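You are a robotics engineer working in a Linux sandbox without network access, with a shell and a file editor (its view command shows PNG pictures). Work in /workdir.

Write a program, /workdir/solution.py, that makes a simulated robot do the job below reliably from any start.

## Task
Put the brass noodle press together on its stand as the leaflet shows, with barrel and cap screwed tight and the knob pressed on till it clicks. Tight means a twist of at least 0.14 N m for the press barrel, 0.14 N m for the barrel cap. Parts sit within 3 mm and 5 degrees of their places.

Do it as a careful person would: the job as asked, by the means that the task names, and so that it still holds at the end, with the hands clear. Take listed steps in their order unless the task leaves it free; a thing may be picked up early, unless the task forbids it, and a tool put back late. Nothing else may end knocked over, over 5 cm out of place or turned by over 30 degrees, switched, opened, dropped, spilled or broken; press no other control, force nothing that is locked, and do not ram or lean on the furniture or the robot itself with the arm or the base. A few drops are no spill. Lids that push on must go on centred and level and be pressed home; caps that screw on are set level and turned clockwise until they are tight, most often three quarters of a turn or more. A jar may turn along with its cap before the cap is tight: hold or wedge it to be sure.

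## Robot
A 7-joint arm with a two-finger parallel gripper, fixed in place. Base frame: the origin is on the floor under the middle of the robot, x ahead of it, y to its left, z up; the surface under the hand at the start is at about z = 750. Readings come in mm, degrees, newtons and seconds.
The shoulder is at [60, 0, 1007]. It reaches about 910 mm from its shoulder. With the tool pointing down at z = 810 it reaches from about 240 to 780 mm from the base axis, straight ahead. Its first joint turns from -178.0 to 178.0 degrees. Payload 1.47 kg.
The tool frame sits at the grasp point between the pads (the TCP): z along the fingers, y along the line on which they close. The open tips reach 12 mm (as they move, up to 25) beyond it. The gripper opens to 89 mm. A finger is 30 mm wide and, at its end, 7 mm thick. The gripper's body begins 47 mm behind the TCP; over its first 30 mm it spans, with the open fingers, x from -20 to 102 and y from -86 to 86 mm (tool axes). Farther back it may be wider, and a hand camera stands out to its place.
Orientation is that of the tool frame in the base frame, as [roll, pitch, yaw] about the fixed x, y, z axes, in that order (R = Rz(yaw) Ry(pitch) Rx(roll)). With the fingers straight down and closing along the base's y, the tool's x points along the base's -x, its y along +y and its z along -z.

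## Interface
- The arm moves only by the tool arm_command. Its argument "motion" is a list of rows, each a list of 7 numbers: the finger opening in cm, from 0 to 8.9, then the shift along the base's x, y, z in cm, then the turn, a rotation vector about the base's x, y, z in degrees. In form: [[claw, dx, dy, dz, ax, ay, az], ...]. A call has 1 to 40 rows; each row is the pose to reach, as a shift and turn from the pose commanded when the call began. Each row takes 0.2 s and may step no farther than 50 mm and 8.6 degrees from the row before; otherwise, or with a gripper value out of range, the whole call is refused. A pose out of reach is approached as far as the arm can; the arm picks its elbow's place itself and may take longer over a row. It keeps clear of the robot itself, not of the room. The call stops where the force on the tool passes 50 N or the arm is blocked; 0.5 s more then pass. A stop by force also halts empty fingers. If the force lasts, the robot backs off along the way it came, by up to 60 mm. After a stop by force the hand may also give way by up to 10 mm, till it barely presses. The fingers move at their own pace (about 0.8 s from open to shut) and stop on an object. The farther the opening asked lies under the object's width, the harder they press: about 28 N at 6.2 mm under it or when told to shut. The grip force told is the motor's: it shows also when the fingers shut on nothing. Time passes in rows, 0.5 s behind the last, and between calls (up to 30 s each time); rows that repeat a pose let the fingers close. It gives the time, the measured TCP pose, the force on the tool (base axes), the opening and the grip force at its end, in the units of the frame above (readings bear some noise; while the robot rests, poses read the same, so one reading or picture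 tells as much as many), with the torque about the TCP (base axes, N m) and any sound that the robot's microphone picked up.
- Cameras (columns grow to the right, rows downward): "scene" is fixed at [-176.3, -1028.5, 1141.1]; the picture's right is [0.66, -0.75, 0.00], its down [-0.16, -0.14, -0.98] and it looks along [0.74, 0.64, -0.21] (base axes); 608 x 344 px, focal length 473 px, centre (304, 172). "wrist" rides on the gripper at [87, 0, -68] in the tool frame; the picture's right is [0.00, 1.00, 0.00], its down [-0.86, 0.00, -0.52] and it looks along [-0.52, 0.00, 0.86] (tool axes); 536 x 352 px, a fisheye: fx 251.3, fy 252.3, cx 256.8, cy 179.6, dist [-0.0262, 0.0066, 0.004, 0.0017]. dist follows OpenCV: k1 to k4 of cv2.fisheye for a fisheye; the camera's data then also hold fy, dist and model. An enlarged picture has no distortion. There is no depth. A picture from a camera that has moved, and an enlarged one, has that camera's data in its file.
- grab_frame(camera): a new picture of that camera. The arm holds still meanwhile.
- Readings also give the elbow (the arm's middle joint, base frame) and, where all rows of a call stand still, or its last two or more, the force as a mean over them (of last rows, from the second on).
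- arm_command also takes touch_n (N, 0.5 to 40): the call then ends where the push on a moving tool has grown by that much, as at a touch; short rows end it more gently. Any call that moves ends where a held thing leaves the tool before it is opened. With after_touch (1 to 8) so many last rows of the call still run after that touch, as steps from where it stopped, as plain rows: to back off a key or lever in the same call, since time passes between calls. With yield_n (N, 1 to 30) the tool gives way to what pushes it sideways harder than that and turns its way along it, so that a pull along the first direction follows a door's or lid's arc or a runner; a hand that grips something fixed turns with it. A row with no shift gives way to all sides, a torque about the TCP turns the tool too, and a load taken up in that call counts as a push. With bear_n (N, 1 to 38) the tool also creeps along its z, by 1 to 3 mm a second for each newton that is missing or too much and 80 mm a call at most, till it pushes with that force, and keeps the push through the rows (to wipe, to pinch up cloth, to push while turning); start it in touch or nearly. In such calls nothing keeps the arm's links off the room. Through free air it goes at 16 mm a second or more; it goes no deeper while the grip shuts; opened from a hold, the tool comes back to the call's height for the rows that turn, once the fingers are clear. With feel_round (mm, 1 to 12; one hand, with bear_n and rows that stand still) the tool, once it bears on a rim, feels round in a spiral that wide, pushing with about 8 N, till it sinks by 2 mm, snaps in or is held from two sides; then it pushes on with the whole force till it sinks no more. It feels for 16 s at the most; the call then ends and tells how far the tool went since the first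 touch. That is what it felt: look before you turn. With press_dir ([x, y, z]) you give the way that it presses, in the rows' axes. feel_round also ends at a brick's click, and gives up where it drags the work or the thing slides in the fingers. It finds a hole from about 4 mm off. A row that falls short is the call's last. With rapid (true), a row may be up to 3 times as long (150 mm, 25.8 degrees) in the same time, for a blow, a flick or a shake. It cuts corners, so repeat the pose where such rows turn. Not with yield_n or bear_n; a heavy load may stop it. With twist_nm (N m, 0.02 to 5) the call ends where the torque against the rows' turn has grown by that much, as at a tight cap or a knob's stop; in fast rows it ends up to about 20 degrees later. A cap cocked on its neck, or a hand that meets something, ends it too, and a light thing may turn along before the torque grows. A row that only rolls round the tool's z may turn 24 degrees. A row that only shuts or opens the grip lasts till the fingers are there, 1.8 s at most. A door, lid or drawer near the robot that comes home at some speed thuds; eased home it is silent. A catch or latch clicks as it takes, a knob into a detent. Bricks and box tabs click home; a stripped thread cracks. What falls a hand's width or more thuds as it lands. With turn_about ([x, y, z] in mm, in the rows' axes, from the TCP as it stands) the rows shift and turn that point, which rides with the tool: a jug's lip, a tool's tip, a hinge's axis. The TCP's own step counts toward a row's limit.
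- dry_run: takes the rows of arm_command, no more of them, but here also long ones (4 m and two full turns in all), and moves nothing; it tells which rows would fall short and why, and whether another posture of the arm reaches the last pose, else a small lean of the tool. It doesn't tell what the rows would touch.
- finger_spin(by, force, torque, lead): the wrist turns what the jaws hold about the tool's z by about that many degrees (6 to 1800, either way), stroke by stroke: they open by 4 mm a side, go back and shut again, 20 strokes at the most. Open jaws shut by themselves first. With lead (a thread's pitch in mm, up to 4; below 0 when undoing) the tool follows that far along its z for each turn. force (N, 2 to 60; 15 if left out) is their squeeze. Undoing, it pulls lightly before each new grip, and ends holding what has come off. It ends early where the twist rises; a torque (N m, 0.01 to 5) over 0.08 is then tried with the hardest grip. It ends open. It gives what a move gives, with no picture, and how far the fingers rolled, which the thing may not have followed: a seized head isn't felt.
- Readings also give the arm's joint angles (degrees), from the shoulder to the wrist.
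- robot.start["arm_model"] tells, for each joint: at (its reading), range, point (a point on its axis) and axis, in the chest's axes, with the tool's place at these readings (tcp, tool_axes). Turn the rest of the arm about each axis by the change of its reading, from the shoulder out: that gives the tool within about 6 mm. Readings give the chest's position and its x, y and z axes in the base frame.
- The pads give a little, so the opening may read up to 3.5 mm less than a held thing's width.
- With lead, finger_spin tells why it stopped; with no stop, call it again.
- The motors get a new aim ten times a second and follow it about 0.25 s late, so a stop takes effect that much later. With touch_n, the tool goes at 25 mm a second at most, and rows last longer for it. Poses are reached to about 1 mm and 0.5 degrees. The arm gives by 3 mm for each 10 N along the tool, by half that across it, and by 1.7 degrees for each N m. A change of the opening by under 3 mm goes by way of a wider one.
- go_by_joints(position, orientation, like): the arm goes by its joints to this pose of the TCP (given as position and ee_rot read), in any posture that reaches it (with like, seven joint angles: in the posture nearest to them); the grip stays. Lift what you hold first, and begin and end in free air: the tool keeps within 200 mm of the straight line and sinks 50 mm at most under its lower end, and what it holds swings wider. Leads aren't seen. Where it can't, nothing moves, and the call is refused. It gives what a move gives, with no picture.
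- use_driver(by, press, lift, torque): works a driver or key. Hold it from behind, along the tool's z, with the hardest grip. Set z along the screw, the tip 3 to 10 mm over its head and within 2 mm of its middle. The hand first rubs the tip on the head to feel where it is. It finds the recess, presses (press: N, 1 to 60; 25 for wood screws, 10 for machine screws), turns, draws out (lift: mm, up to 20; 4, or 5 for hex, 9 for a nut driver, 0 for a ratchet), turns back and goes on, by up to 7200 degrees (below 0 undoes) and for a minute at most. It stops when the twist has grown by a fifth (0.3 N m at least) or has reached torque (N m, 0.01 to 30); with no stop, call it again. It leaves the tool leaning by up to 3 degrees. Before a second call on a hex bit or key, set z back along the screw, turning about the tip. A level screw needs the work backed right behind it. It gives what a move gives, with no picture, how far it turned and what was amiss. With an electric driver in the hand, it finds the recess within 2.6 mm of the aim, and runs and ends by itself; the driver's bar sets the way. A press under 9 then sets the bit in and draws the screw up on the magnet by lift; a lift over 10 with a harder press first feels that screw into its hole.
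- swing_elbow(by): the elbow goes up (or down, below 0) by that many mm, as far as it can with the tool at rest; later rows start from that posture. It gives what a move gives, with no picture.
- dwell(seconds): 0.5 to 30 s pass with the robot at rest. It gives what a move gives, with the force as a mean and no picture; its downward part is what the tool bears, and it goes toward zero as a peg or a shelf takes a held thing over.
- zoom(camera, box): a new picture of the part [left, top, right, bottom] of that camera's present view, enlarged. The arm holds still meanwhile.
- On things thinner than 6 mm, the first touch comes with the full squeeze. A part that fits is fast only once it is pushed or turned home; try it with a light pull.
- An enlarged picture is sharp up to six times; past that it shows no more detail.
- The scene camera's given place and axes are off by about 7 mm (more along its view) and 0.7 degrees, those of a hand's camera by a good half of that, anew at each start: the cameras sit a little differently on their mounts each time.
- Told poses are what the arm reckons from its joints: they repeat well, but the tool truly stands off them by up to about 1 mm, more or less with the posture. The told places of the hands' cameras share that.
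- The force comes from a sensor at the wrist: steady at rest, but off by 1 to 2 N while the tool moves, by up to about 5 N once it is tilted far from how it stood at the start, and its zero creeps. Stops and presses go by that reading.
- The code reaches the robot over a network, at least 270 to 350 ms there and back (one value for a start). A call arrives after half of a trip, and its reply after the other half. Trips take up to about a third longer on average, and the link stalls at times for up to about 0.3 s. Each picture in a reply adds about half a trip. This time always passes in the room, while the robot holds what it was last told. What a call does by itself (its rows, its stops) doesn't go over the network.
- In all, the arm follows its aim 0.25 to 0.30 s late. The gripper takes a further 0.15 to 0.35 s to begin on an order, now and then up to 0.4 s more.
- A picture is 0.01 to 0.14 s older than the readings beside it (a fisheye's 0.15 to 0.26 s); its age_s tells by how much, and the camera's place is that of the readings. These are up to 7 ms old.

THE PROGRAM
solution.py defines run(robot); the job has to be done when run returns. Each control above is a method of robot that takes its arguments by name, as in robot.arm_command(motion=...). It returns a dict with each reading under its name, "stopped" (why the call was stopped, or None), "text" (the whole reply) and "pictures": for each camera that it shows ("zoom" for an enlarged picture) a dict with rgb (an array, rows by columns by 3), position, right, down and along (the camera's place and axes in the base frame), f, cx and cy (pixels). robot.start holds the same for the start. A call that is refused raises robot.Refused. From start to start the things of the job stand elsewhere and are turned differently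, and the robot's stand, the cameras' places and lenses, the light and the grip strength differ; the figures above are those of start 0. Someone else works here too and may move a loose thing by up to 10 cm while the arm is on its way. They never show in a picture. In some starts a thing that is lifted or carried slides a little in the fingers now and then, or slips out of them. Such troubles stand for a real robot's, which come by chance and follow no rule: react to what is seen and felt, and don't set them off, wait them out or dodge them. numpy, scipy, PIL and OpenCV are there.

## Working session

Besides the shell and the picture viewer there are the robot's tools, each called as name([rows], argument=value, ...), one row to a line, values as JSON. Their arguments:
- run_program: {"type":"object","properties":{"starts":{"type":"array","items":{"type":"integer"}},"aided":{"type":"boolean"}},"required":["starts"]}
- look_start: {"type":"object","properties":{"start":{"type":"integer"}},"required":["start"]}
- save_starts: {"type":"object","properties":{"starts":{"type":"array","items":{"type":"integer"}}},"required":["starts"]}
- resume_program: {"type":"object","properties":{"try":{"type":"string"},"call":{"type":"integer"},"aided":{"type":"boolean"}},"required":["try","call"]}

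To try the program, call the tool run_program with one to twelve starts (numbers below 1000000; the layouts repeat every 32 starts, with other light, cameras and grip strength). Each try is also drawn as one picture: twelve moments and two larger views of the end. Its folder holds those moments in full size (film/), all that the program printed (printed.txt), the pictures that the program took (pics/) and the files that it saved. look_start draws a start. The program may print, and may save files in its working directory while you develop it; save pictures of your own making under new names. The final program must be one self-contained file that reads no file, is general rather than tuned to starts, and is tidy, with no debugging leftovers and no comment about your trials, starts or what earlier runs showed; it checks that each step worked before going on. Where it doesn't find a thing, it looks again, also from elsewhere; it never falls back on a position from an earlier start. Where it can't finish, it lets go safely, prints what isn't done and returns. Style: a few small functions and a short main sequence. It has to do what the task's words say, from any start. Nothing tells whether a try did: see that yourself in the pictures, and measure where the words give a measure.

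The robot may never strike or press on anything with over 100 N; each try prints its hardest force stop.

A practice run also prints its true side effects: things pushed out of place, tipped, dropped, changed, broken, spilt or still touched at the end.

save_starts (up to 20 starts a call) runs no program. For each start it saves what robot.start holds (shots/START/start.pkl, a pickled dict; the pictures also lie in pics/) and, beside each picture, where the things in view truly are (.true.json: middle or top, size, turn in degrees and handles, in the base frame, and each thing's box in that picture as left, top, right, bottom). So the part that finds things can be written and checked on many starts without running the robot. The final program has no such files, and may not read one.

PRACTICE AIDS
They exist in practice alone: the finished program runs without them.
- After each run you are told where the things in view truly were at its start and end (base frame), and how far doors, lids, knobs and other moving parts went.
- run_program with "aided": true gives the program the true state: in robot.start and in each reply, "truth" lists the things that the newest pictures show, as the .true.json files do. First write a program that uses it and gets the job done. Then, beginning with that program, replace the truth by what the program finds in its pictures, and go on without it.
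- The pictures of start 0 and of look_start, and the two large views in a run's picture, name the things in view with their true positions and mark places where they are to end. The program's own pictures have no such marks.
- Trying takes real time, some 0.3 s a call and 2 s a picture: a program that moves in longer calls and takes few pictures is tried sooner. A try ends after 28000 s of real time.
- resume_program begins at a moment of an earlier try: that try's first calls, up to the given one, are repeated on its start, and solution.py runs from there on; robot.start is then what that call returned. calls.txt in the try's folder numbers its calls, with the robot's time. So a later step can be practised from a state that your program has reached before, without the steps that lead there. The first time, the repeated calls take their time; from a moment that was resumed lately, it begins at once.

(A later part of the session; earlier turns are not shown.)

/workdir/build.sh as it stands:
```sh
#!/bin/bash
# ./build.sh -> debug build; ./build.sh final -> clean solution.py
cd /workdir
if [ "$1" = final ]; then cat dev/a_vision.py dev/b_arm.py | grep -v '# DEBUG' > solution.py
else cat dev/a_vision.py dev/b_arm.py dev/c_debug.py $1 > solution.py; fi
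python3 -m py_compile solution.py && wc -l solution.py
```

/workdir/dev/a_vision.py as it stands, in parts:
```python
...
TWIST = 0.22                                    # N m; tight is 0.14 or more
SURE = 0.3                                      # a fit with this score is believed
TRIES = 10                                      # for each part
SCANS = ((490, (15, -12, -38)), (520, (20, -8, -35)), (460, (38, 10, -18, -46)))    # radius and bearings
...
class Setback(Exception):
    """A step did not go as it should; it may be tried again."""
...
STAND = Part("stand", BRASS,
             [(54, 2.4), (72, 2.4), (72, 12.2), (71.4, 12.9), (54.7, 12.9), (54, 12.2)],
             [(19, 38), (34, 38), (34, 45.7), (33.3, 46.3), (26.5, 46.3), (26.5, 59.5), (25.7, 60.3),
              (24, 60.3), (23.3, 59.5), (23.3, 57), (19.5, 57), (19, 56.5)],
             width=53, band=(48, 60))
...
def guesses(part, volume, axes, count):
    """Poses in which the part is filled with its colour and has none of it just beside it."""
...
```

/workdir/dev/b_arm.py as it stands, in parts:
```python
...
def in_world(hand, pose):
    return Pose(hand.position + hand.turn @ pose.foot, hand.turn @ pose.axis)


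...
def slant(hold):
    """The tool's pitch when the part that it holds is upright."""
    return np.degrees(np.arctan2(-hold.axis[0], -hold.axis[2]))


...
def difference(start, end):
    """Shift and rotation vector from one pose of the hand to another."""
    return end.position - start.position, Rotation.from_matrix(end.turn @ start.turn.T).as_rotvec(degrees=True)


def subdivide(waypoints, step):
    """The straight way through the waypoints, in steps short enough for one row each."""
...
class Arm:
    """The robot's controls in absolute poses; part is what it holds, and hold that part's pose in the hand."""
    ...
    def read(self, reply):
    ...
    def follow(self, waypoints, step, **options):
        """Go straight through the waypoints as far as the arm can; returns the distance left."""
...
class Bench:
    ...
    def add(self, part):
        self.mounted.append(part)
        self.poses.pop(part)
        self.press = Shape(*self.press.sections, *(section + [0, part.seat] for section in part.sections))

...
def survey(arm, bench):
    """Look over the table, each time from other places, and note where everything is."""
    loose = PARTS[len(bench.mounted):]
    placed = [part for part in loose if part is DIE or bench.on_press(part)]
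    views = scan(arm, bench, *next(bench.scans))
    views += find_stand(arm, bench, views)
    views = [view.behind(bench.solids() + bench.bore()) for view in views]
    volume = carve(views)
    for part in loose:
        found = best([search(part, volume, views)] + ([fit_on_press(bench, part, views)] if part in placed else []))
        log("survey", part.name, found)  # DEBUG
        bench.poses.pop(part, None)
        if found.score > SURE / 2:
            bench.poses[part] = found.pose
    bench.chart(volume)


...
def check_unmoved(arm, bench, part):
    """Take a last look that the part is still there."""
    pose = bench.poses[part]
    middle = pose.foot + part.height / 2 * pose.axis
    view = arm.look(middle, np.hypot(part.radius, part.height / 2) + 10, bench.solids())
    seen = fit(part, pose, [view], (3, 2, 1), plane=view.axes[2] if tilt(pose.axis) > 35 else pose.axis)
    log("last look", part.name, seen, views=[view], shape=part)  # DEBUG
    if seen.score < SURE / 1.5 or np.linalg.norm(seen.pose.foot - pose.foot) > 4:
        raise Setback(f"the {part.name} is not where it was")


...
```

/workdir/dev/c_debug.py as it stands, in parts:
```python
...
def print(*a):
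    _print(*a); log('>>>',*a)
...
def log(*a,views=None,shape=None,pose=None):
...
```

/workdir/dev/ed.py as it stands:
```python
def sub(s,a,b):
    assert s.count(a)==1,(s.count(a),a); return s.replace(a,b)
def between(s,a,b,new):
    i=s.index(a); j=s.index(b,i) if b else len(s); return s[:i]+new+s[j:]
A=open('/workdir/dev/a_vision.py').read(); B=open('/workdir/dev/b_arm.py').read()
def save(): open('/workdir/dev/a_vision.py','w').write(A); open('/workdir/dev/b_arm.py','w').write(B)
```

```bash
cd /workdir && grep -n "erase\|weights=0.25\|arm.follow\|def square_up\|def reconcile\|def bore" dev/a_vision.py dev/b_arm.py
./build.sh
```

```text
dev/a_vision.py:417:        score = np.average(inner - outer, axis=1, weights=0.25 + np.hypot(*normals.T[:2]))
dev/b_arm.py:168:    def bore(self):
dev/b_arm.py:237:def square_up(arm, bench, toward):
dev/b_arm.py:342:def reconcile(part, seen, expected):
dev/b_arm.py:625:    arm.follow([shifted(arm.hand, 30 * UP)], step=15)
1182 solution.py
```

run_program(starts=[34,35,36,40,42,44,45,46])

```text
start 34: the program ran to its end; ended at 810 s after 267 calls; force stops 0; side effects: none; picture: runs/013_start34/film.png
truly, at the start (base frame, mm): press stand middle [681.0, -251.0, 780.0], turned 80.0 degrees; noodle die middle [603.0, -40.0, 769.0], turned -90.0 degrees; plunger middle [707.0, 38.0, 817.0], turned 69.0 degrees; press barrel middle [702.0, 242.0, 802.0], turned -48.0 degrees; barrel cap middle [573.0, 200.0, 769.0], turned -144.0 degrees; wooden knob middle [709.0, 127.0, 775.0], turned 95.0 degrees
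truly, at the end (base frame, mm): press stand middle [668.0, -246.0, 780.0], turned 78.0 degrees; plunger middle [669.0, -246.0, 872.0], turned -118.0 degrees; press barrel middle [668.0, -246.0, 845.0], turned 82.0 degrees; barrel cap middle [668.0, -246.0, 892.0], turned -179.0 degrees; wooden knob middle [669.0, -246.0, 935.0], turned -18.0 degrees; tumbler middle [830.0, -55.0, 796.0], turned -90.0 degrees; bread crumb middle [898.0, -203.0, 752.0], turned 60.0 degrees; bread crumb middle [910.0, -200.0, 752.0], turned -90.0 degrees; press board middle [658.0, 60.0, 758.0], turned -90.0 degrees; bread crumb middle [914.0, -213.0, 752.0], turned -40.0 degrees; bread crumb middle [917.0, -189.0, 752.0], turned 10.0 degrees; leaflet middle [906.0, -454.0, 883.0], turned -88.0 degrees; teaspoon middle [795.0, 80.0, 757.0], turned -84.0 degrees; mug middle [965.0, -75.0, 797.0], turned 110.0 degrees
The press is put together.

start 35: the program ran to its end; ended at 775 s after 250 calls; force stops 0; side effects: none; picture: runs/013_start35/film.png
truly, at the start (base frame, mm): press stand middle [662.0, -394.0, 780.0], turned -121.0 degrees; noodle die middle [603.0, -140.0, 769.0], turned -90.0 degrees; plunger middle [563.0, 82.0, 817.0], turned -6.0 degrees; press barrel middle [578.0, -227.0, 802.0], turned 178.0 degrees; barrel cap middle [645.0, -39.0, 769.0], turned -66.0 degrees; wooden knob middle [571.0, -47.0, 775.0], turned -171.0 degrees; press board middle [658.0, -40.0, 758.0], turned -90.0 degrees
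truly, at the end (base frame, mm): press stand middle [622.0, -335.0, 780.0], turned -117.0 degrees; plunger middle [623.0, -335.0, 872.0], turned -52.0 degrees; press barrel middle [622.0, -335.0, 845.0], turned 178.0 degrees; barrel cap middle [622.0, -335.0, 892.0], turned -82.0 degrees; wooden knob middle [623.0, -335.0, 935.0], turned 155.0 degrees; tumbler middle [830.0, -155.0, 796.0], turned -90.0 degrees; press board middle [658.0, -40.0, 758.0], turned -90.0 degrees; bread crumb middle [898.0, -303.0, 752.0], turned 60.0 degrees; bread crumb middle [910.0, -300.0, 752.0], turned -90.0 degrees; bread crumb middle [914.0, -313.0, 752.0], turned -40.0 degrees; bread crumb middle [917.0, -289.0, 752.0], turned 10.0 degrees; teaspoon middle [795.0, -20.0, 757.0], turned -84.0 degrees
The press is put together.

start 36: the program ran to its end; ended at 1018 s after 350 calls; force stops 0; side effects: none; picture: runs/013_start36/film.png
truly, at the start (base frame, mm): press stand middle [559.0, -245.0, 780.0], turned 86.0 degrees; noodle die middle [553.0, -90.0, 769.0], turned -90.0 degrees; plunger middle [685.0, -275.0, 809.0], turned 43.0 degrees; press barrel middle [698.0, -160.0, 803.0], turned 89.0 degrees; barrel cap middle [486.0, -12.0, 768.0], turned -97.0 degrees; wooden knob middle [600.0, 60.0, 775.0], turned 100.0 degrees
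truly, at the end (base frame, mm): press stand middle [559.0, -245.0, 780.0], turned 86.0 degrees; plunger middle [560.0, -245.0, 872.0], turned 25.0 degrees; press barrel middle [559.0, -245.0, 845.0], turned -109.0 degrees; barrel cap middle [559.0, -245.0, 892.0], turned -126.0 degrees; wooden knob middle [559.0, -245.0, 935.0], turned 74.0 degrees; tumbler middle [780.0, -105.0, 796.0], turned -90.0 degrees; press board middle [608.0, 10.0, 758.0], turned -90.0 degrees; bread crumb middle [848.0, -253.0, 752.0], turned 60.0 degrees; bread crumb middle [860.0, -250.0, 752.0], turned -90.0 degrees; bread crumb middle [864.0, -263.0, 752.0], turned -40.0 degrees; bread crumb middle [867.0, -239.0, 752.0], turned 10.0 degrees; teaspoon middle [745.0, 30.0, 757.0], turned -84.0 degrees; mug middle [915.0, -125.0, 797.0], turned 110.0 degrees; leaflet middle [868.0, -500.0, 883.0], turned -87.0 degrees
Setback: the plunger slipped out of the fingers.
Setback: the cap slipped out of the fingers.
Setback: the knob is not where it was.
The press is put together.

start 40: the program ran to its end; ended at 783 s after 255 calls; force stops 0; side effects: none; picture: runs/013_start40/film.png
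truly, at the start (base frame, mm): press stand middle [591.0, -323.0, 780.0], turned -14.0 degrees; noodle die middle [503.0, -90.0, 769.0], turned -90.0 degrees; plunger middle [529.0, 239.0, 809.0], turned -145.0 degrees; press barrel middle [423.0, 24.0, 802.0], turned -56.0 degrees; barrel cap middle [624.0, 21.0, 769.0], turned -87.0 degrees; wooden knob middle [523.0, 110.0, 775.0], turned -105.0 degrees
truly, at the end (base frame, mm): press stand middle [590.0, -323.0, 780.0], turned -14.0 degrees; plunger middle [591.0, -323.0, 872.0], turned 153.0 degrees; press barrel middle [590.0, -323.0, 845.0], turned -86.0 degrees; barrel cap middle [590.0, -323.0, 892.0], turned 135.0 degrees; wooden knob middle [591.0, -323.0, 935.0], turned -133.0 degrees; tumbler middle [730.0, -105.0, 796.0], turned -90.0 degrees; bread crumb middle [798.0, -253.0, 752.0], turned 60.0 degrees; bread crumb middle [810.0, -250.0, 752.0], turned -90.0 degrees; bread crumb middle [814.0, -263.0, 752.0], turned -40.0 degrees; bread crumb middle [817.0, -239.0, 752.0], turned 10.0 degrees; leaflet middle [843.0, -512.0, 883.0], turned -88.0 degrees; mug middle [865.0, -125.0, 797.0], turned 110.0 degrees; press board middle [558.0, 10.0, 758.0], turned -90.0 degrees; teaspoon middle [695.0, 30.0, 757.0], turned -84.0 degrees
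Setback: the knob is not where it was.
The press is put together.

start 42: the program ran to its end; ended at 936 s after 319 calls; force stops 0; side effects: none; picture: runs/013_start42/film.png
truly, at the start (base frame, mm): press stand middle [583.0, -292.0, 780.0], turned -30.0 degrees; noodle die middle [493.0, -46.0, 769.0], turned -91.0 degrees; plunger middle [562.0, -188.0, 770.0], turned -2.0 degrees; press barrel middle [471.0, 35.0, 805.0], turned -103.0 degrees; barrel cap middle [429.0, 120.0, 768.0], turned -86.0 degrees; wooden knob middle [464.0, -174.0, 767.0], turned 36.0 degrees; toothpick holder middle [478.0, -711.0, 764.0], turned -46.0 degrees; holder cap middle [454.0, -734.0, 764.0], turned -49.0 degrees
truly, at the end (base frame, mm): press stand middle [583.0, -292.0, 780.0], turned -31.0 degrees; plunger middle [583.0, -293.0, 872.0], turned -25.0 degrees; press barrel middle [583.0, -292.0, 845.0], turned -133.0 degrees; barrel cap middle [583.0, -292.0, 892.0], turned -131.0 degrees; wooden knob middle [583.0, -293.0, 935.0], turned -176.0 degrees; leaflet middle [826.0, -455.0, 883.0], turned -85.0 degrees; bread crumb middle [798.0, -203.0, 752.0], turned 60.0 degrees; bread crumb middle [814.0, -213.0, 752.0], turned -40.0 degrees; bread crumb middle [810.0, -200.0, 752.0], turned -90.0 degrees; tumbler middle [730.0, -55.0, 796.0], turned -90.0 degrees; bread crumb middle [817.0, -189.0, 752.0], turned 10.0 degrees; mug middle [865.0, -75.0, 797.0], turned 110.0 degrees
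Setback: the knob is not where it was.
The press is put together.

start 44: the program ran to its end; ended at 740 s after 236 calls; force stops 0; side effects: none; picture: runs/013_start44/film.png
truly, at the start (base frame, mm): press stand middle [605.0, -271.0, 780.0], turned -156.0 degrees; noodle die middle [503.0, -40.0, 769.0], turned -90.0 degrees; plunger middle [538.0, 162.0, 817.0], turned 9.0 degrees; press barrel middle [461.0, -128.0, 802.0], turned 77.0 degrees; barrel cap middle [453.0, 161.0, 769.0], turned 126.0 degrees; wooden knob middle [623.0, 251.0, 768.0], turned -9.0 degrees; press board middle [558.0, 60.0, 758.0], turned -90.0 degrees
truly, at the end (base frame, mm): press stand middle [603.0, -270.0, 780.0], turned -158.0 degrees; plunger middle [603.0, -271.0, 872.0], turned -47.0 degrees; press barrel middle [603.0, -270.0, 845.0], turned 67.0 degrees; barrel cap middle [603.0, -270.0, 892.0], turned 89.0 degrees; wooden knob middle [603.0, -271.0, 935.0], turned -57.0 degrees; bread crumb middle [798.0, -203.0, 752.0], turned 60.0 degrees; tumbler middle [730.0, -55.0, 796.0], turned -90.0 degrees; bread crumb middle [810.0, -200.0, 752.0], turned -90.0 degrees; bread crumb middle [814.0, -213.0, 752.0], turned -40.0 degrees; bread crumb middle [817.0, -189.0, 752.0], turned 10.0 degrees; leaflet middle [879.0, -467.0, 883.0], turned -89.0 degrees; mug middle [865.0, -75.0, 797.0], turned 110.0 degrees; teaspoon middle [695.0, 80.0, 757.0], turned -84.0 degrees; press board middle [558.0, 60.0, 758.0], turned -90.0 degrees
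The press is put together.

start 45: the program ran to its end; ended at 800 s after 262 calls; force stops 0; side effects: none; picture: runs/013_start45/film.png
truly, at the start (base frame, mm): press stand middle [520.0, -313.0, 780.0], turned 37.0 degrees; noodle die middle [499.0, -92.0, 769.0], turned -88.0 degrees; plunger middle [638.0, -237.0, 763.0], turned 35.0 degrees; press barrel middle [732.0, -223.0, 797.0], turned -37.0 degrees; barrel cap middle [488.0, -10.0, 769.0], turned -82.0 degrees; wooden knob middle [560.0, 237.0, 767.0], turned -145.0 degrees; press board middle [551.0, 10.0, 758.0], turned -88.0 degrees; teaspoon middle [695.0, 30.0, 757.0], turned -84.0 degrees; tumbler middle [730.0, -105.0, 796.0], turned -90.0 degrees
truly, at the end (base frame, mm): press stand middle [520.0, -313.0, 780.0], turned 37.0 degrees; plunger middle [520.0, -313.0, 872.0], turned 62.0 degrees; press barrel middle [520.0, -313.0, 845.0], turned 18.0 degrees; barrel cap middle [520.0, -313.0, 892.0], turned -118.0 degrees; wooden knob middle [520.0, -313.0, 935.0], turned 99.0 degrees; tumbler middle [730.0, -105.0, 796.0], turned -90.0 degrees; bread crumb middle [798.0, -253.0, 752.0], turned 60.0 degrees; bread crumb middle [810.0, -250.0, 752.0], turned -90.0 degrees; bread crumb middle [814.0, -263.0, 752.0], turned -40.0 degrees; leaflet middle [832.0, -502.0, 883.0], turned -85.0 degrees; press board middle [551.0, 10.0, 758.0], turned -88.0 degrees
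The press is put together.

start 46: the program ran to its end; ended at 636 s after 206 calls; force stops 0; side effects: none; picture: runs/013_start46/film.png
truly, at the start (base frame, mm): press stand middle [568.0, -336.0, 780.0], turned -108.0 degrees; noodle die middle [445.0, -86.0, 769.0], turned -88.0 degrees; plunger middle [547.0, -32.0, 817.0], turned 115.0 degrees; press barrel middle [576.0, -154.0, 804.0], turned -7.0 degrees; barrel cap middle [475.0, 193.0, 766.0], turned 33.0 degrees; wooden knob middle [451.0, -187.0, 767.0], turned -84.0 degrees; press board middle [496.0, 16.0, 758.0], turned -88.0 degrees; tumbler middle [680.0, -105.0, 796.0], turned -90.0 degrees; teaspoon middle [645.0, 30.0, 757.0], turned -84.0 degrees; mug middle [815.0, -125.0, 797.0], turned 110.0 degrees
truly, at the end (base frame, mm): press stand middle [568.0, -336.0, 780.0], turned -108.0 degrees; press barrel middle [568.0, -336.0, 845.0], turned 16.0 degrees; barrel cap middle [568.0, -336.0, 892.0], turned -31.0 degrees; wooden knob middle [569.0, -336.0, 935.0], turned -96.0 degrees; leaflet middle [797.0, -498.0, 883.0], turned -89.0 degrees; bread crumb middle [748.0, -253.0, 752.0], turned 60.0 degrees; bread crumb middle [764.0, -263.0, 752.0], turned -40.0 degrees; bread crumb middle [760.0, -250.0, 752.0], turned -90.0 degrees; bread crumb middle [767.0, -239.0, 752.0], turned 10.0 degrees; tumbler middle [680.0, -105.0, 796.0], turned -90.0 degrees; mug middle [815.0, -125.0, 797.0], turned 110.0 degrees
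The press is put together.
```

```bash
cd /workdir; cp -r dev dev_013; for s in 36 40 42; do echo == $s; grep "survey knob" runs/013_start$s/log.txt; grep -B4 "knob is not where" runs/013_start$s/log.txt | cut -c1-150; done; for s in 34 35 36 40 42 44 45 46; do echo "== $s: $(grep -E "insert" runs/013_start$s/log.txt | awk '{printf "%s %s; ", $3,$5}') $(grep pull runs/013_start$s/log.txt) short:$(grep -c short runs/013_start$s/log.txt) snaps:$(grep -c snap runs/013_start$s/log.txt)"; done; echo; for k in "locate die" "locate barrel" "locate plunger" "locate cap" "locate knob" "look die" "look barrel" "look plunger" "look cap" "look knob" "hold plunger" "hold knob" " press"; do echo "$k: $(cat runs/01[123]_start*/log.txt | grep -o "$k [01]\.[0-9]*" | awk '{print $NF}' | sort -n | head -16 | tr '\n' ' ')"; done
```

```text
== 36
70 survey knob 0.38 [602.5  60.4 756.6] tilt 7.5 to -173
426 survey knob 0.37 [600.5  60.5 756.3] tilt 2.1 to -136
620 survey knob 0.36 [600.8  58.9 757.4] tilt 5.0 to 139
899 survey knob 0.37 [645.1 -17.6 762.8] tilt 44.8 to 165
813 locate knob 0.44 [600.   59.4 758.1] tilt 1.3 to 80 #95
813 offset knob [  40.5  304.2 -158.9] 1.3
813 grip knob cost 3 bite 7.5 yaw 54 slant 0 rest 0
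828 last look knob 0.00 [600.1  60.1 758.1] tilt 0.0 to 69 #98
828 >>> Setback: the knob is not where it was.
== 40
70 survey knob 0.46 [521.4 113.1 755.8] tilt 6.5 to -61
662 survey knob 0.45 [505.2  20.9 756.8] tilt 3.9 to -11
574 locate knob 0.52 [523.3 110.3 757.9] tilt 0.8 to -156 #56
574 offset knob [ -67.5  431.9 -159.1] 0.8
574 grip knob cost 12 bite 7.5 yaw 137 slant 0 rest 0
590 last look knob 0.00 [523.  110.1 757.9] tilt 0.0 to 138 #59
590 >>> Setback: the knob is not where it was.
== 42
69 survey knob 0.41 [ 463.6 -174.2  783.5] tilt 178.8 to 96
731 survey knob 0.43 [ 469.7 -254.4  784.1] tilt 179.5 to -131
642 locate knob 0.55 [ 463.6 -173.9  784.8] tilt 179.7 to 135 #64
642 offset knob [-118.4  118.7 -186.2] 179.7
642 grip knob cost 328 bite 5.8 yaw 63 slant -160 rest 90
657 last look knob 0.00 [ 463.5 -174.   785. ] tilt 179.7 to 135 #67
657 >>> Setback: the knob is not where it was.
== 34: die 3.2; barrel 7.0; plunger -0.9; cap 6.8; knob -0.3;  791 pull 3.15 short:1 snaps:1
== 35: die 3.9; barrel 5.6; plunger 0.6; cap 6.4; knob 10.5; knob -0.8;  756 pull 3.24 short:1 snaps:1
== 36: die 0.5; barrel 6.1; plunger 1.6; cap 6.7; knob 11.0; knob -0.6;  997 pull 3.06 short:0 snaps:1
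== 40: die 0.4; barrel 6.9; plunger 0.3; cap 6.2; knob 10.4; knob 0.1;  763 pull 3.03 short:0 snaps:1
== 42: die 1.2; barrel 5.8; plunger -0.2; cap 6.6; knob -0.3;  915 pull 3.14 short:0 snaps:1
== 44: die 1.7; barrel 11.1; barrel 11.0; barrel 6.9; plunger 0.3; cap 5.2; knob 9.8; knob -0.6;  718 pull 3.01 short:0 snaps:1
== 45: die 1.1; barrel 4.6; plunger 1.4; cap 7.4; knob -0.3;  780 pull 2.76 short:0 snaps:1
== 46: die 0.1; barrel 7.0; plunger -0.6; cap 6.5; knob -0.9;  616 pull 3.56 short:0 snaps:1

locate die: 0.47 0.47 0.48 0.50 0.51 0.51 0.52 0.53 0.53 0.54 0.54 0.54 0.55 0.57 0.57 0.57 
locate barrel: 0.40 0.44 0.44 0.45 0.45 0.45 0.45 0.47 0.48 0.48 0.49 0.50 0.50 0.50 0.50 0.50 
locate plunger: 0.00 0.00 0.00 0.26 0.27 0.28 0.28 0.29 0.30 0.32 0.32 0.35 0.35 0.37 0.37 0.37 
locate cap: 0.38 0.43 0.46 0.48 0.49 0.50 0.50 0.52 0.52 0.52 0.52 0.53 0.54 0.54 0.54 0.55 
locate knob: 0.35 0.36 0.36 0.38 0.39 0.39 0.39 0.39 0.40 0.40 0.40 0.40 0.40 0.40 0.40 0.41 
look die: 0.52 0.60 0.60 0.61 0.65 0.65 0.66 0.66 0.68 0.70 0.70 0.70 0.71 0.72 0.73 0.73 
look barrel: 0.46 0.47 0.49 0.51 0.53 0.54 0.54 0.54 0.54 0.55 0.56 0.56 0.58 0.58 0.58 0.59 
look plunger: 0.21 0.30 0.32 0.33 0.36 0.36 0.36 0.38 0.39 0.39 0.39 0.39 0.39 0.39 0.41 0.41 
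look cap: 0.58 0.60 0.60 0.61 0.61 0.63 0.64 0.64 0.64 0.65 0.65 0.65 0.65 0.66 0.66 0.66 
look knob: 0.00 0.00 0.00 0.00 0.41 0.41 0.41 0.42 0.42 0.42 0.43 0.44 0.44 0.46 0.46 0.46 
hold plunger: 0.24 0.24 0.25 0.26 0.27 0.30 0.31 0.31 0.33 0.33 0.38 0.38 0.41 0.41 0.41 0.43 
hold knob: 0.34 0.36 0.37 0.38 0.40 0.42 0.42 0.49 0.49 0.50 0.51 0.51 0.53 0.56 0.57 0.58 
 press: 0.33 0.35 0.36 0.36 0.38 0.38 0.38 0.38 0.38 0.39 0.39 0.40 0.40 0.40 0.41 0.41 
```

View /workdir/runs/013_start46/film.png

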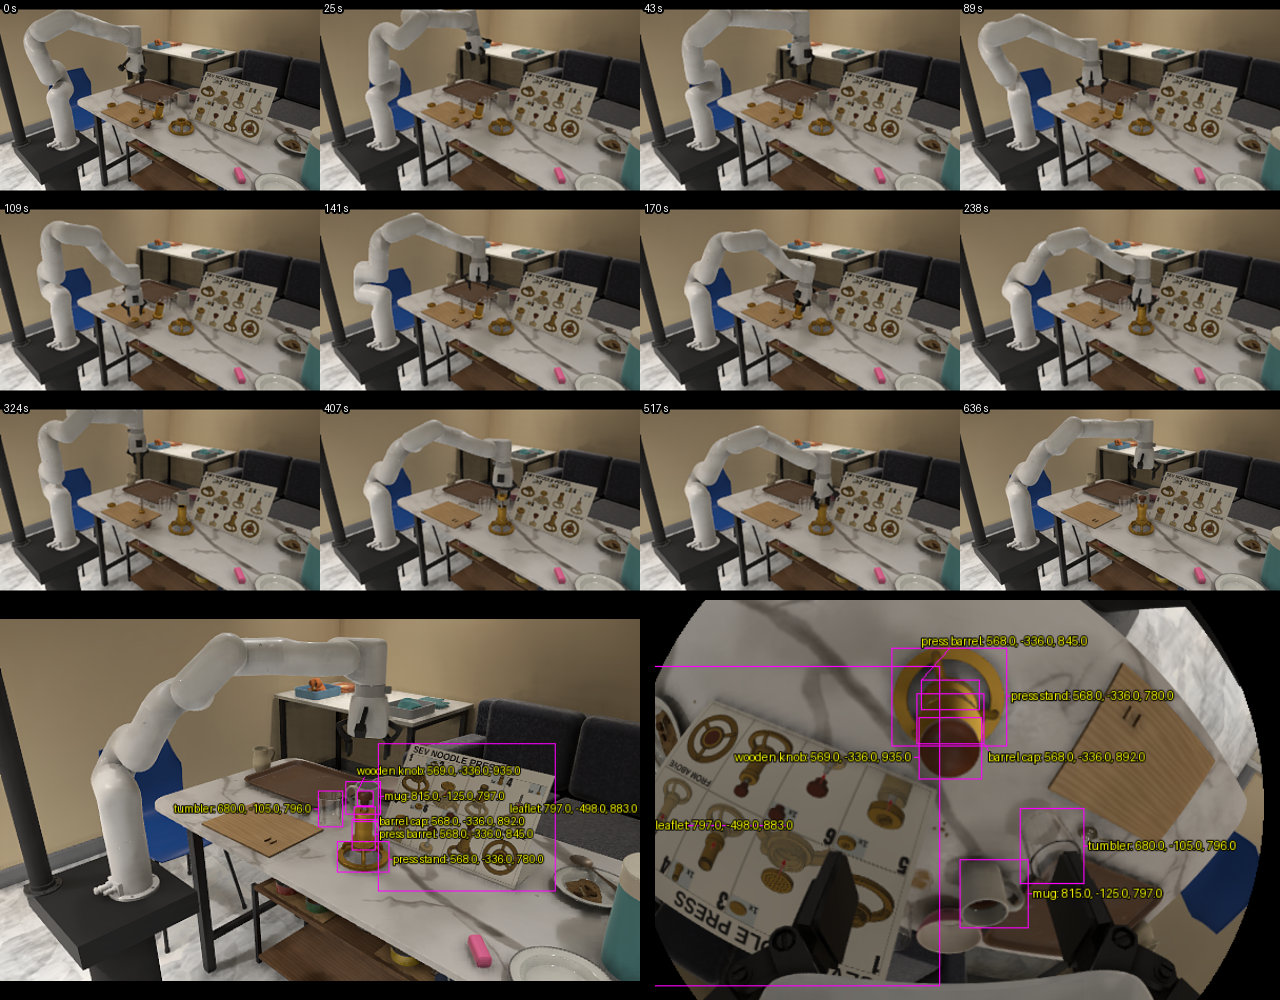

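```bash
cd /workdir && grep -n finger_spin runs/013_start46/calls.txt; cat > solution.py <<'E'
def run(robot):
    r = robot.arm_command(motion=[[0,0,0,0,0,0,0]]*6)
    m0 = r["moment"][2]; y0 = r["ee_rot"][2]
    print("open", r["opening"], "moment", m0, "before grip", robot.start["moment"][2])
    out = []
    for i in range(24):
        r = robot.arm_command(motion=[[0,0,0,0,0,0,0.7]]*2)
        out.append((round(r["ee_rot"][2]-y0,1), round(r["moment"][2]-robot.start["moment"][2],2)))
    print(out)
E
```

```text
87:87 238.4 s finger_spin
88:88 289.5 s finger_spin
152:152 468.8 s finger_spin
153:153 517.1 s finger_spin
```

resume_program(try="013_start46", call=88)

```text
start 46: the program ran to its end; ended at 322 s after 25 calls; force stops 0; side effects: sev barrel is still touched; picture: runs/014_start46/film.png
truly, at the start (base frame, mm): press stand middle [568.0, -336.0, 780.0], turned -108.0 degrees; noodle die middle [445.0, -86.0, 769.0], turned -88.0 degrees; plunger middle [547.0, -32.0, 817.0], turned 115.0 degrees; press barrel middle [576.0, -154.0, 804.0], turned -7.0 degrees; barrel cap middle [475.0, 193.0, 766.0], turned 33.0 degrees; wooden knob middle [451.0, -187.0, 767.0], turned -84.0 degrees; press board middle [496.0, 16.0, 758.0], turned -88.0 degrees; tumbler middle [680.0, -105.0, 796.0], turned -90.0 degrees; teaspoon middle [645.0, 30.0, 757.0], turned -84.0 degrees; mug middle [815.0, -125.0, 797.0], turned 110.0 degrees
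truly, at the end (base frame, mm): press stand middle [568.0, -336.0, 780.0], turned -108.0 degrees; plunger middle [547.0, -32.0, 817.0], turned 115.0 degrees; press barrel middle [568.0, -336.0, 845.0], turned 36.0 degrees; barrel cap middle [475.0, 193.0, 766.0], turned 33.0 degrees; wooden knob middle [451.0, -187.0, 767.0], turned -84.0 degrees; tumbler middle [680.0, -105.0, 796.0], turned -90.0 degrees; leaflet middle [797.0, -498.0, 883.0], turned -89.0 degrees; mug middle [815.0, -125.0, 797.0], turned 110.0 degrees; teaspoon middle [645.0, 30.0, 757.0], turned -84.0 degrees; press board middle [496.0, 16.0, 758.0], turned -88.0 degrees
open 48.1 moment 0.01 before grip 0.0
[(0.2, -0.22), (0.8, -0.18), (1.6, -0.24), (2.3, -0.17), (2.9, -0.15), (3.8, -0.21), (4.5, -0.23), (5.2, -0.15), (5.9, -0.13), (6.7, -0.2), (7.4, -0.17), (8.2, -0.16), (8.6, -0.19), (9.6, -0.17), (10.4, -0.12), (10.9, -0.11), (11.7, -0.1), (12.2, -0.08), (13.1, -0.1), (13.7, -0.15), (14.6, -0.05), (15.3, -0.06), (16.0, -0.12), (16.5, -0.11)]
```

resume_program(try="013_start46", call=153)

```text
start 46: the program ran to its end; ended at 549 s after 25 calls; force stops 0; side effects: sev cap is still touched; picture: runs/015_start46/film.png
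truly, at the start (base frame, mm): press stand middle [568.0, -336.0, 780.0], turned -108.0 degrees; noodle die middle [445.0, -86.0, 769.0], turned -88.0 degrees; plunger middle [547.0, -32.0, 817.0], turned 115.0 degrees; press barrel middle [576.0, -154.0, 804.0], turned -7.0 degrees; barrel cap middle [475.0, 193.0, 766.0], turned 33.0 degrees; wooden knob middle [451.0, -187.0, 767.0], turned -84.0 degrees; press board middle [496.0, 16.0, 758.0], turned -88.0 degrees; tumbler middle [680.0, -105.0, 796.0], turned -90.0 degrees; teaspoon middle [645.0, 30.0, 757.0], turned -84.0 degrees; mug middle [815.0, -125.0, 797.0], turned 110.0 degrees
truly, at the end (base frame, mm): press stand middle [568.0, -336.0, 780.0], turned -108.0 degrees; plunger middle [569.0, -336.0, 872.0], turned 82.0 degrees; press barrel middle [568.0, -336.0, 845.0], turned 16.0 degrees; barrel cap middle [568.0, -336.0, 892.0], turned -14.0 degrees; wooden knob middle [451.0, -187.0, 767.0], turned -84.0 degrees; leaflet middle [797.0, -498.0, 883.0], turned -89.0 degrees; tumbler middle [680.0, -105.0, 796.0], turned -90.0 degrees; mug middle [815.0, -125.0, 797.0], turned 110.0 degrees; teaspoon middle [645.0, 30.0, 757.0], turned -84.0 degrees; press board middle [496.0, 16.0, 758.0], turned -88.0 degrees
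open 56.7 moment -0.02 before grip -0.02
[(0.1, -0.23), (1.0, -0.24), (1.6, -0.23), (2.2, -0.22), (3.0, -0.24), (3.7, -0.21), (4.3, -0.21), (5.2, -0.22), (5.9, -0.19), (6.5, -0.21), (7.1, -0.2), (8.0, -0.19), (8.7, -0.18), (9.4, -0.17), (10.1, -0.17), (10.8, -0.16), (11.5, -0.13), (12.3, -0.14), (13.0, -0.13), (13.8, -0.11), (14.6, -0.13), (15.1, -0.11), (15.9, -0.12), (16.4, -0.11)]
```

```bash
cd /workdir; cat > dev/x_drop.py <<'E'

_move, _DROPPED = Arm.move, set()
def _test_move(self, *w, step=30):
    part = self.part
    if part and part is not STAND and len(w) > 5 and part not in _DROPPED and abs(slant(self.hold)) < 8:
        _DROPPED.add(part)
        rng = np.random.default_rng(int(self.reply['time_s'] * 10))
        path = subdivide([self.hand, *w], step)[:38]
        k = int(rng.integers(2, len(path)))
        rows = []
        for i, h in enumerate((path + [path[-1]] * 3)[1:k + 4], 1):
            s, t = difference(path[0], h)
            rows.append([(part.width + 6) / 10 if i >= k else 0, *map(float, s / 10), *map(float, t)])
        log('TEST DROP', part.name, in_world(path[k], self.hold).foot.round(), k, len(path))
        self.part, self.claw = None, part.width + 6
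        self.read(self.robot.arm_command(motion=rows))
        raise Setback(f"test drop of the {part.name}")
    return _move(self, *w, step=step)
Arm.move = _test_move
E
sed -i 's/^SURE = 0.3  /SURE = 0.25 /' dev/a_vision.py
cat > /tmp/e5.py <<'E'
exec(open('/workdir/dev/ed.py').read())
A=sub(A,"TRIES = 10 ","FAINT = 0.15                                    # one with this score counts only as a hint\nTRIES = 10 ")
B=B.replace("SURE / 2","FAINT")
B=sub(B,"seen.score < SURE / 1.5","seen.score < (SURE + FAINT) / 2")
save()
E
python3 /tmp/e5.py; grep -n "^SURE\|^FAINT" dev/a_vision.py; ./build.sh dev/x_drop.py
```

```text
27:SURE = 0.25                                     # a fit with this score is believed
28:FAINT = 0.15                                    # one with this score counts only as a hint
1202 solution.py
```

run_program(starts=[32,33,37,38,39,41,43,47], aided=true)

```text
start 32: the program ran to its end; ended at 1993 s after 740 calls; force stops 0; side effects: sev knob on the floor; picture: runs/016_start32/film.png
truly, at the start (base frame, mm): press stand middle [574.0, -382.0, 780.0], turned 170.0 degrees; noodle die middle [486.0, -195.0, 769.0], turned -92.0 degrees; plunger middle [622.0, 100.0, 809.0], turned -87.0 degrees; press barrel middle [453.0, -122.0, 805.0], turned -172.0 degrees; barrel cap middle [416.0, -305.0, 761.0], turned 32.0 degrees; wooden knob middle [535.0, -60.0, 775.0], turned -109.0 degrees; press board middle [544.0, -97.0, 758.0], turned -92.0 degrees; tumbler middle [730.0, -205.0, 796.0], turned -90.0 degrees; teaspoon middle [695.0, -70.0, 757.0], turned -84.0 degrees
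truly, at the end (base frame, mm): press stand middle [573.0, -381.0, 780.0], turned 171.0 degrees; plunger middle [574.0, -381.0, 872.0], turned -86.0 degrees; press barrel middle [573.0, -381.0, 845.0], turned 79.0 degrees; barrel cap middle [573.0, -381.0, 892.0], turned 39.0 degrees; tumbler middle [730.0, -205.0, 796.0], turned -90.0 degrees; teaspoon middle [695.0, -70.0, 757.0], turned -84.0 degrees; press board middle [543.0, -96.0, 758.0], turned -92.0 degrees; mug middle [865.0, -225.0, 797.0], turned 110.0 degrees; canteen tray middle [900.0, 70.0, 761.0], turned -88.0 degrees; small bowl middle [1012.0, -235.0, 781.0], turned -90.0 degrees
Setback: test drop of the die.
Setback: test drop of the barrel.
Setback: test drop of the plunger.
Setback: test drop of the cap.
Setback: test drop of the knob.
Setback: the knob was not found.
Setback: the knob is not where it was.
Setback: the knob is not where it was.
Setback: the knob was not found.
Setback: the knob was not found.
Setback: the knob is not where it was.
Setback: the knob was not found.
Setback: the knob is not where it was.
Setback: the knob is not where it was.
Not done: fitting the knob.

start 33: the program ran to its end; ended at 1444 s after 489 calls; force stops 0; side effects: none; picture: runs/016_start33/film.png
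truly, at the start (base frame, mm): press stand middle [573.0, -392.0, 780.0], turned 23.0 degrees; noodle die middle [487.0, -139.0, 769.0], turned -89.0 degrees; plunger middle [552.0, 214.0, 763.0], turned 36.0 degrees; press barrel middle [572.0, -167.0, 805.0], turned 123.0 degrees; barrel cap middle [466.0, -60.0, 769.0], turned 46.0 degrees; wooden knob middle [556.0, -40.0, 775.0], turned -53.0 degrees; press board middle [540.0, -38.0, 758.0], turned -89.0 degrees; tumbler middle [730.0, -155.0, 796.0], turned -90.0 degrees; teaspoon middle [695.0, -20.0, 757.0], turned -84.0 degrees
truly, at the end (base frame, mm): press stand middle [573.0, -392.0, 780.0], turned 22.0 degrees; plunger middle [573.0, -392.0, 872.0], turned 58.0 degrees; press barrel middle [573.0, -392.0, 845.0], turned 15.0 degrees; barrel cap middle [573.0, -392.0, 892.0], turned 22.0 degrees; wooden knob middle [573.0, -392.0, 935.0], turned -85.0 degrees; leaflet middle [809.0, -552.0, 883.0], turned -92.0 degrees; tumbler middle [730.0, -155.0, 796.0], turned -90.0 degrees; bread crumb middle [798.0, -303.0, 752.0], turned 60.0 degrees; bread crumb middle [810.0, -300.0, 752.0], turned -90.0 degrees; bread crumb middle [814.0, -313.0, 752.0], turned -40.0 degrees; bread crumb middle [817.0, -289.0, 752.0], turned 10.0 degrees; mug middle [865.0, -175.0, 797.0], turned 110.0 degrees; press board middle [540.0, -38.0, 758.0], turned -89.0 degrees
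Setback: test drop of the die.
Setback: test drop of the barrel.
Setback: test drop of the plunger.
Setback: test drop of the cap.
Setback: test drop of the knob.
The press is put together.

start 37: the program ran to its end; ended at 1105 s after 364 calls; force stops 0; side effects: sev die on the floor; picture: runs/016_start37/film.png
truly, at the start (base frame, mm): press stand middle [571.0, -315.0, 780.0], turned -7.0 degrees; noodle die middle [553.0, -90.0, 769.0], turned -90.0 degrees; plunger middle [563.0, -189.0, 809.0], turned 90.0 degrees; press barrel middle [538.0, 166.0, 805.0], turned -30.0 degrees; barrel cap middle [526.0, 64.0, 769.0], turned -168.0 degrees; wooden knob middle [647.0, 125.0, 775.0], turned -99.0 degrees; press board middle [608.0, 10.0, 758.0], turned -90.0 degrees; teaspoon middle [745.0, 30.0, 757.0], turned -84.0 degrees; tumbler middle [780.0, -105.0, 796.0], turned -90.0 degrees
truly, at the end (base frame, mm): press stand middle [571.0, -315.0, 780.0], turned -7.0 degrees; plunger middle [563.0, -189.0, 809.0], turned 90.0 degrees; press barrel middle [538.0, 166.0, 805.0], turned -30.0 degrees; barrel cap middle [526.0, 64.0, 769.0], turned -168.0 degrees; wooden knob middle [647.0, 125.0, 775.0], turned -99.0 degrees; tumbler middle [780.0, -105.0, 796.0], turned -90.0 degrees; leaflet middle [878.0, -513.0, 883.0], turned -87.0 degrees; press board middle [608.0, 10.0, 758.0], turned -90.0 degrees; teaspoon middle [745.0, 30.0, 757.0], turned -84.0 degrees; mug middle [915.0, -125.0, 797.0], turned 110.0 degrees
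Setback: test drop of the die.
Setback: the die was not found.
Setback: the die was not found.
Setback: the die was not found.
Setback: the die was not found.
Setback: the die was not found.
Setback: the die was not found.
Setback: the die was not found.
Setback: the die was not found.
Setback: the die was not found.
Not done: fitting the die, barrel, plunger, cap, knob.

start 38: the program ran to its end; ended at 1331 s after 489 calls; force stops 0; side effects: none; picture: runs/016_start38/film.png
truly, at the start (base frame, mm): press stand middle [525.0, -442.0, 780.0], turned -4.0 degrees; noodle die middle [453.0, -190.0, 769.0], turned -90.0 degrees; plunger middle [539.0, 66.0, 817.0], turned 18.0 degrees; press barrel middle [595.0, -305.0, 797.0], turned -15.0 degrees; barrel cap middle [496.0, -81.0, 769.0], turned -134.0 degrees; wooden knob middle [401.0, 15.0, 775.0], turned -166.0 degrees; press board middle [508.0, -90.0, 758.0], turned -90.0 degrees
truly, at the end (base frame, mm): press stand middle [526.0, -442.0, 780.0], turned -5.0 degrees; plunger middle [539.0, 66.0, 817.0], turned 18.0 degrees; press barrel middle [526.0, -442.0, 850.0], turned -103.0 degrees; barrel cap middle [496.0, -81.0, 769.0], turned -134.0 degrees; wooden knob middle [401.0, 15.0, 775.0], turned -166.0 degrees; tumbler middle [680.0, -205.0, 796.0], turned -90.0 degrees; bread crumb middle [760.0, -350.0, 752.0], turned -90.0 degrees; leaflet middle [772.0, -602.0, 883.0], turned -90.0 degrees; bread crumb middle [767.0, -339.0, 752.0], turned 10.0 degrees; press board middle [508.0, -90.0, 758.0], turned -90.0 degrees; mug middle [815.0, -225.0, 797.0], turned 110.0 degrees; teaspoon middle [645.0, -70.0, 757.0], turned -84.0 degrees
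Setback: test drop of the die.
Setback: test drop of the barrel.
Setback: the barrel is not where it was.
Setback: the barrel is not where it was.
Setback: the barrel is not where it was.
Setback: the barrel is not where it was.
Setback: the barrel is not where it was.
Setback: the barrel is not where it was.
Setback: the barrel is not where it was.
Setback: the barrel is not where it was.
Setback: the barrel is not where it was.
Not done: fitting the barrel, plunger, cap, knob.

start 39: the program ran to its end; ended at 1431 s after 492 calls; force stops 0; side effects: none; picture: runs/016_start39/film.png
truly, at the start (base frame, mm): press stand middle [520.0, -404.0, 780.0], turned -166.0 degrees; noodle die middle [445.0, -127.0, 769.0], turned -91.0 degrees; plunger middle [527.0, -21.0, 817.0], turned -112.0 degrees; press barrel middle [522.0, -181.0, 805.0], turned -114.0 degrees; barrel cap middle [528.0, 155.0, 766.0], turned 69.0 degrees; wooden knob middle [407.0, -60.0, 775.0], turned -105.0 degrees; press board middle [502.0, -28.0, 758.0], turned -91.0 degrees; tumbler middle [680.0, -155.0, 796.0], turned -90.0 degrees; teaspoon middle [645.0, -20.0, 757.0], turned -84.0 degrees
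truly, at the end (base frame, mm): press stand middle [520.0, -403.0, 780.0], turned -167.0 degrees; plunger middle [521.0, -403.0, 872.0], turned -135.0 degrees; press barrel middle [520.0, -403.0, 845.0], turned 125.0 degrees; barrel cap middle [520.0, -403.0, 892.0], turned 2.0 degrees; wooden knob middle [521.0, -403.0, 935.0], turned 92.0 degrees; bread crumb middle [748.0, -303.0, 752.0], turned 60.0 degrees; bread crumb middle [764.0, -313.0, 752.0], turned -40.0 degrees; bread crumb middle [760.0, -300.0, 752.0], turned -90.0 degrees; tumbler middle [680.0, -155.0, 796.0], turned -90.0 degrees; bread crumb middle [767.0, -289.0, 752.0], turned 10.0 degrees; leaflet middle [826.0, -560.0, 883.0], turned -88.0 degrees; mug middle [815.0, -175.0, 797.0], turned 110.0 degrees
Setback: test drop of the die.
Setback: test drop of the barrel.
Setback: test drop of the plunger.
Setback: test drop of the cap.
Setback: test drop of the knob.
The press is put together.

start 41: the program ran to its end; ended at 1739 s after 649 calls; force stops 0; side effects: sev cap on the floor; picture: runs/016_start41/film.png
truly, at the start (base frame, mm): press stand middle [621.0, -337.0, 780.0], turned 38.0 degrees; noodle die middle [503.0, -90.0, 769.0], turned -90.0 degrees; plunger middle [617.0, 104.0, 817.0], turned -2.0 degrees; press barrel middle [600.0, -38.0, 805.0], turned -80.0 degrees; barrel cap middle [430.0, 1.0, 767.0], turned 1.0 degrees; wooden knob middle [484.0, 133.0, 775.0], turned -50.0 degrees; press board middle [558.0, 10.0, 758.0], turned -90.0 degrees; teaspoon middle [695.0, 30.0, 757.0], turned -84.0 degrees
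truly, at the end (base frame, mm): press stand middle [620.0, -336.0, 780.0], turned 36.0 degrees; plunger middle [621.0, -336.0, 872.0], turned -58.0 degrees; press barrel middle [620.0, -336.0, 845.0], turned 7.0 degrees; wooden knob middle [484.0, 133.0, 775.0], turned -50.0 degrees; tumbler middle [730.0, -105.0, 796.0], turned -90.0 degrees; leaflet middle [866.0, -515.0, 883.0], turned -86.0 degrees; press board middle [558.0, 10.0, 758.0], turned -90.0 degrees; mug middle [865.0, -125.0, 797.0], turned 110.0 degrees; teaspoon middle [695.0, 30.0, 757.0], turned -84.0 degrees
Setback: test drop of the die.
Setback: test drop of the barrel.
Setback: test drop of the plunger.
Setback: test drop of the cap.
Setback: the cap is not where it was.
Setback: the cap was not found.
Setback: the cap is not where it was.
Setback: the cap is not where it was.
Setback: the cap was not found.
Setback: the arm did not get through.
Setback: the arm did not get through.
Setback: the cap was not found.
Setback: the cap is not where it was.
Not done: fitting the cap, knob.

start 43: the program ran to its end; ended at 2391 s after 862 calls; force stops 0; side effects: sev plunger on the floor; sev knob on the floor; picture: runs/016_start43/film.png
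truly, at the start (base frame, mm): press stand middle [515.0, -437.0, 780.0], turned 106.0 degrees; noodle die middle [503.0, -190.0, 769.0], turned -90.0 degrees; plunger middle [584.0, -135.0, 817.0], turned 16.0 degrees; press barrel middle [674.0, -366.0, 797.0], turned 60.0 degrees; barrel cap middle [432.0, -51.0, 767.0], turned -142.0 degrees; wooden knob middle [422.0, -195.0, 767.0], turned -49.0 degrees; press board middle [558.0, -90.0, 758.0], turned -90.0 degrees
truly, at the end (base frame, mm): press stand middle [479.0, -311.0, 780.0], turned 122.0 degrees; plunger middle [212.0, -199.0, 13.0], turned -89.0 degrees; press barrel middle [479.0, -311.0, 845.0], turned 49.0 degrees; barrel cap middle [432.0, -45.0, 767.0], turned -136.0 degrees; press board middle [560.0, -80.0, 758.0], turned -91.0 degrees; teaspoon middle [695.0, -70.0, 757.0], turned -84.0 degrees; tumbler middle [730.0, -205.0, 796.0], turned -90.0 degrees
Setback: test drop of the die.
Setback: test drop of the barrel.
Setback: the stand is not where it was.
Setback: the barrel slipped out of the fingers.
Setback: the fingers met something above the barrel.
Setback: the fingers met something above the barrel.
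Setback: the fingers met something above the barrel.
Setback: the fingers met something above the barrel.
Setback: the fingers met something above the barrel.
Setback: test drop of the plunger.
Setback: the plunger is not where it was.
Setback: the plunger is not where it was.
Setback: the plunger is not where it was.
Setback: the plunger is not where it was.
Setback: the plunger is not where it was.
Setback: the plunger is not where it was.
Setback: the plunger is not where it was.
Setback: the plunger is not where it was.
Setback: the plunger is not where it was.
Not done: fitting the plunger, cap, knob.

start 47: the program ran to its end; ended at 2767 s after 1026 calls; force stops 0; side effects: sev knob on the floor; picture: runs/016_start47/film.png
truly, at the start (base frame, mm): press stand middle [517.0, -333.0, 780.0], turned 71.0 degrees; noodle die middle [444.0, -140.0, 769.0], turned -88.0 degrees; plunger middle [558.0, 111.0, 817.0], turned -144.0 degrees; press barrel middle [529.0, -170.0, 805.0], turned -153.0 degrees; barrel cap middle [404.0, 6.0, 769.0], turned 160.0 degrees; wooden knob middle [517.0, 37.0, 775.0], turned 91.0 degrees; press board middle [496.0, -39.0, 758.0], turned -88.0 degrees; teaspoon middle [645.0, -20.0, 757.0], turned -84.0 degrees
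truly, at the end (base frame, mm): press stand middle [517.0, -333.0, 780.0], turned 72.0 degrees; plunger middle [517.0, -332.0, 872.0], turned 40.0 degrees; press barrel middle [517.0, -333.0, 845.0], turned -173.0 degrees; barrel cap middle [517.0, -333.0, 892.0], turned -13.0 degrees; tumbler middle [680.0, -155.0, 796.0], turned -90.0 degrees; teaspoon middle [645.0, -20.0, 757.0], turned -84.0 degrees; press board middle [496.0, -39.0, 758.0], turned -88.0 degrees; mug middle [815.0, -175.0, 797.0], turned 110.0 degrees; bread crumb middle [748.0, -303.0, 752.0], turned 60.0 degrees; bread crumb middle [767.0, -289.0, 752.0], turned 10.0 degrees; bread crumb middle [760.0, -300.0, 752.0], turned -90.0 degrees; bread crumb middle [764.0, -313.0, 752.0], turned -40.0 degrees; small bowl middle [962.0, -185.0, 781.0], turned -90.0 degrees; canteen tray middle [850.0, 120.0, 761.0], turned -88.0 degrees
Setback: test drop of the die.
Setback: the die slipped out of the fingers.
Setback: test drop of the barrel.
Setback: test drop of the plunger.
Setback: the plunger is not where it was.
Setback: test drop of the cap.
Setback: the cap is not where it was.
Setback: the cap slipped out of the fingers.
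Setback: test drop of the knob.
Setback: the knob is not where it was.
Setback: the knob is not where it was.
Setback: the knob is not where it was.
Setback: the knob is not where it was.
Setback: the knob is not where it was.
Setback: the knob is not where it was.
Setback: the knob is not where it was.
Setback: the knob is not where it was.
Setback: the knob is not where it was.
Not done: fitting the knob.
```

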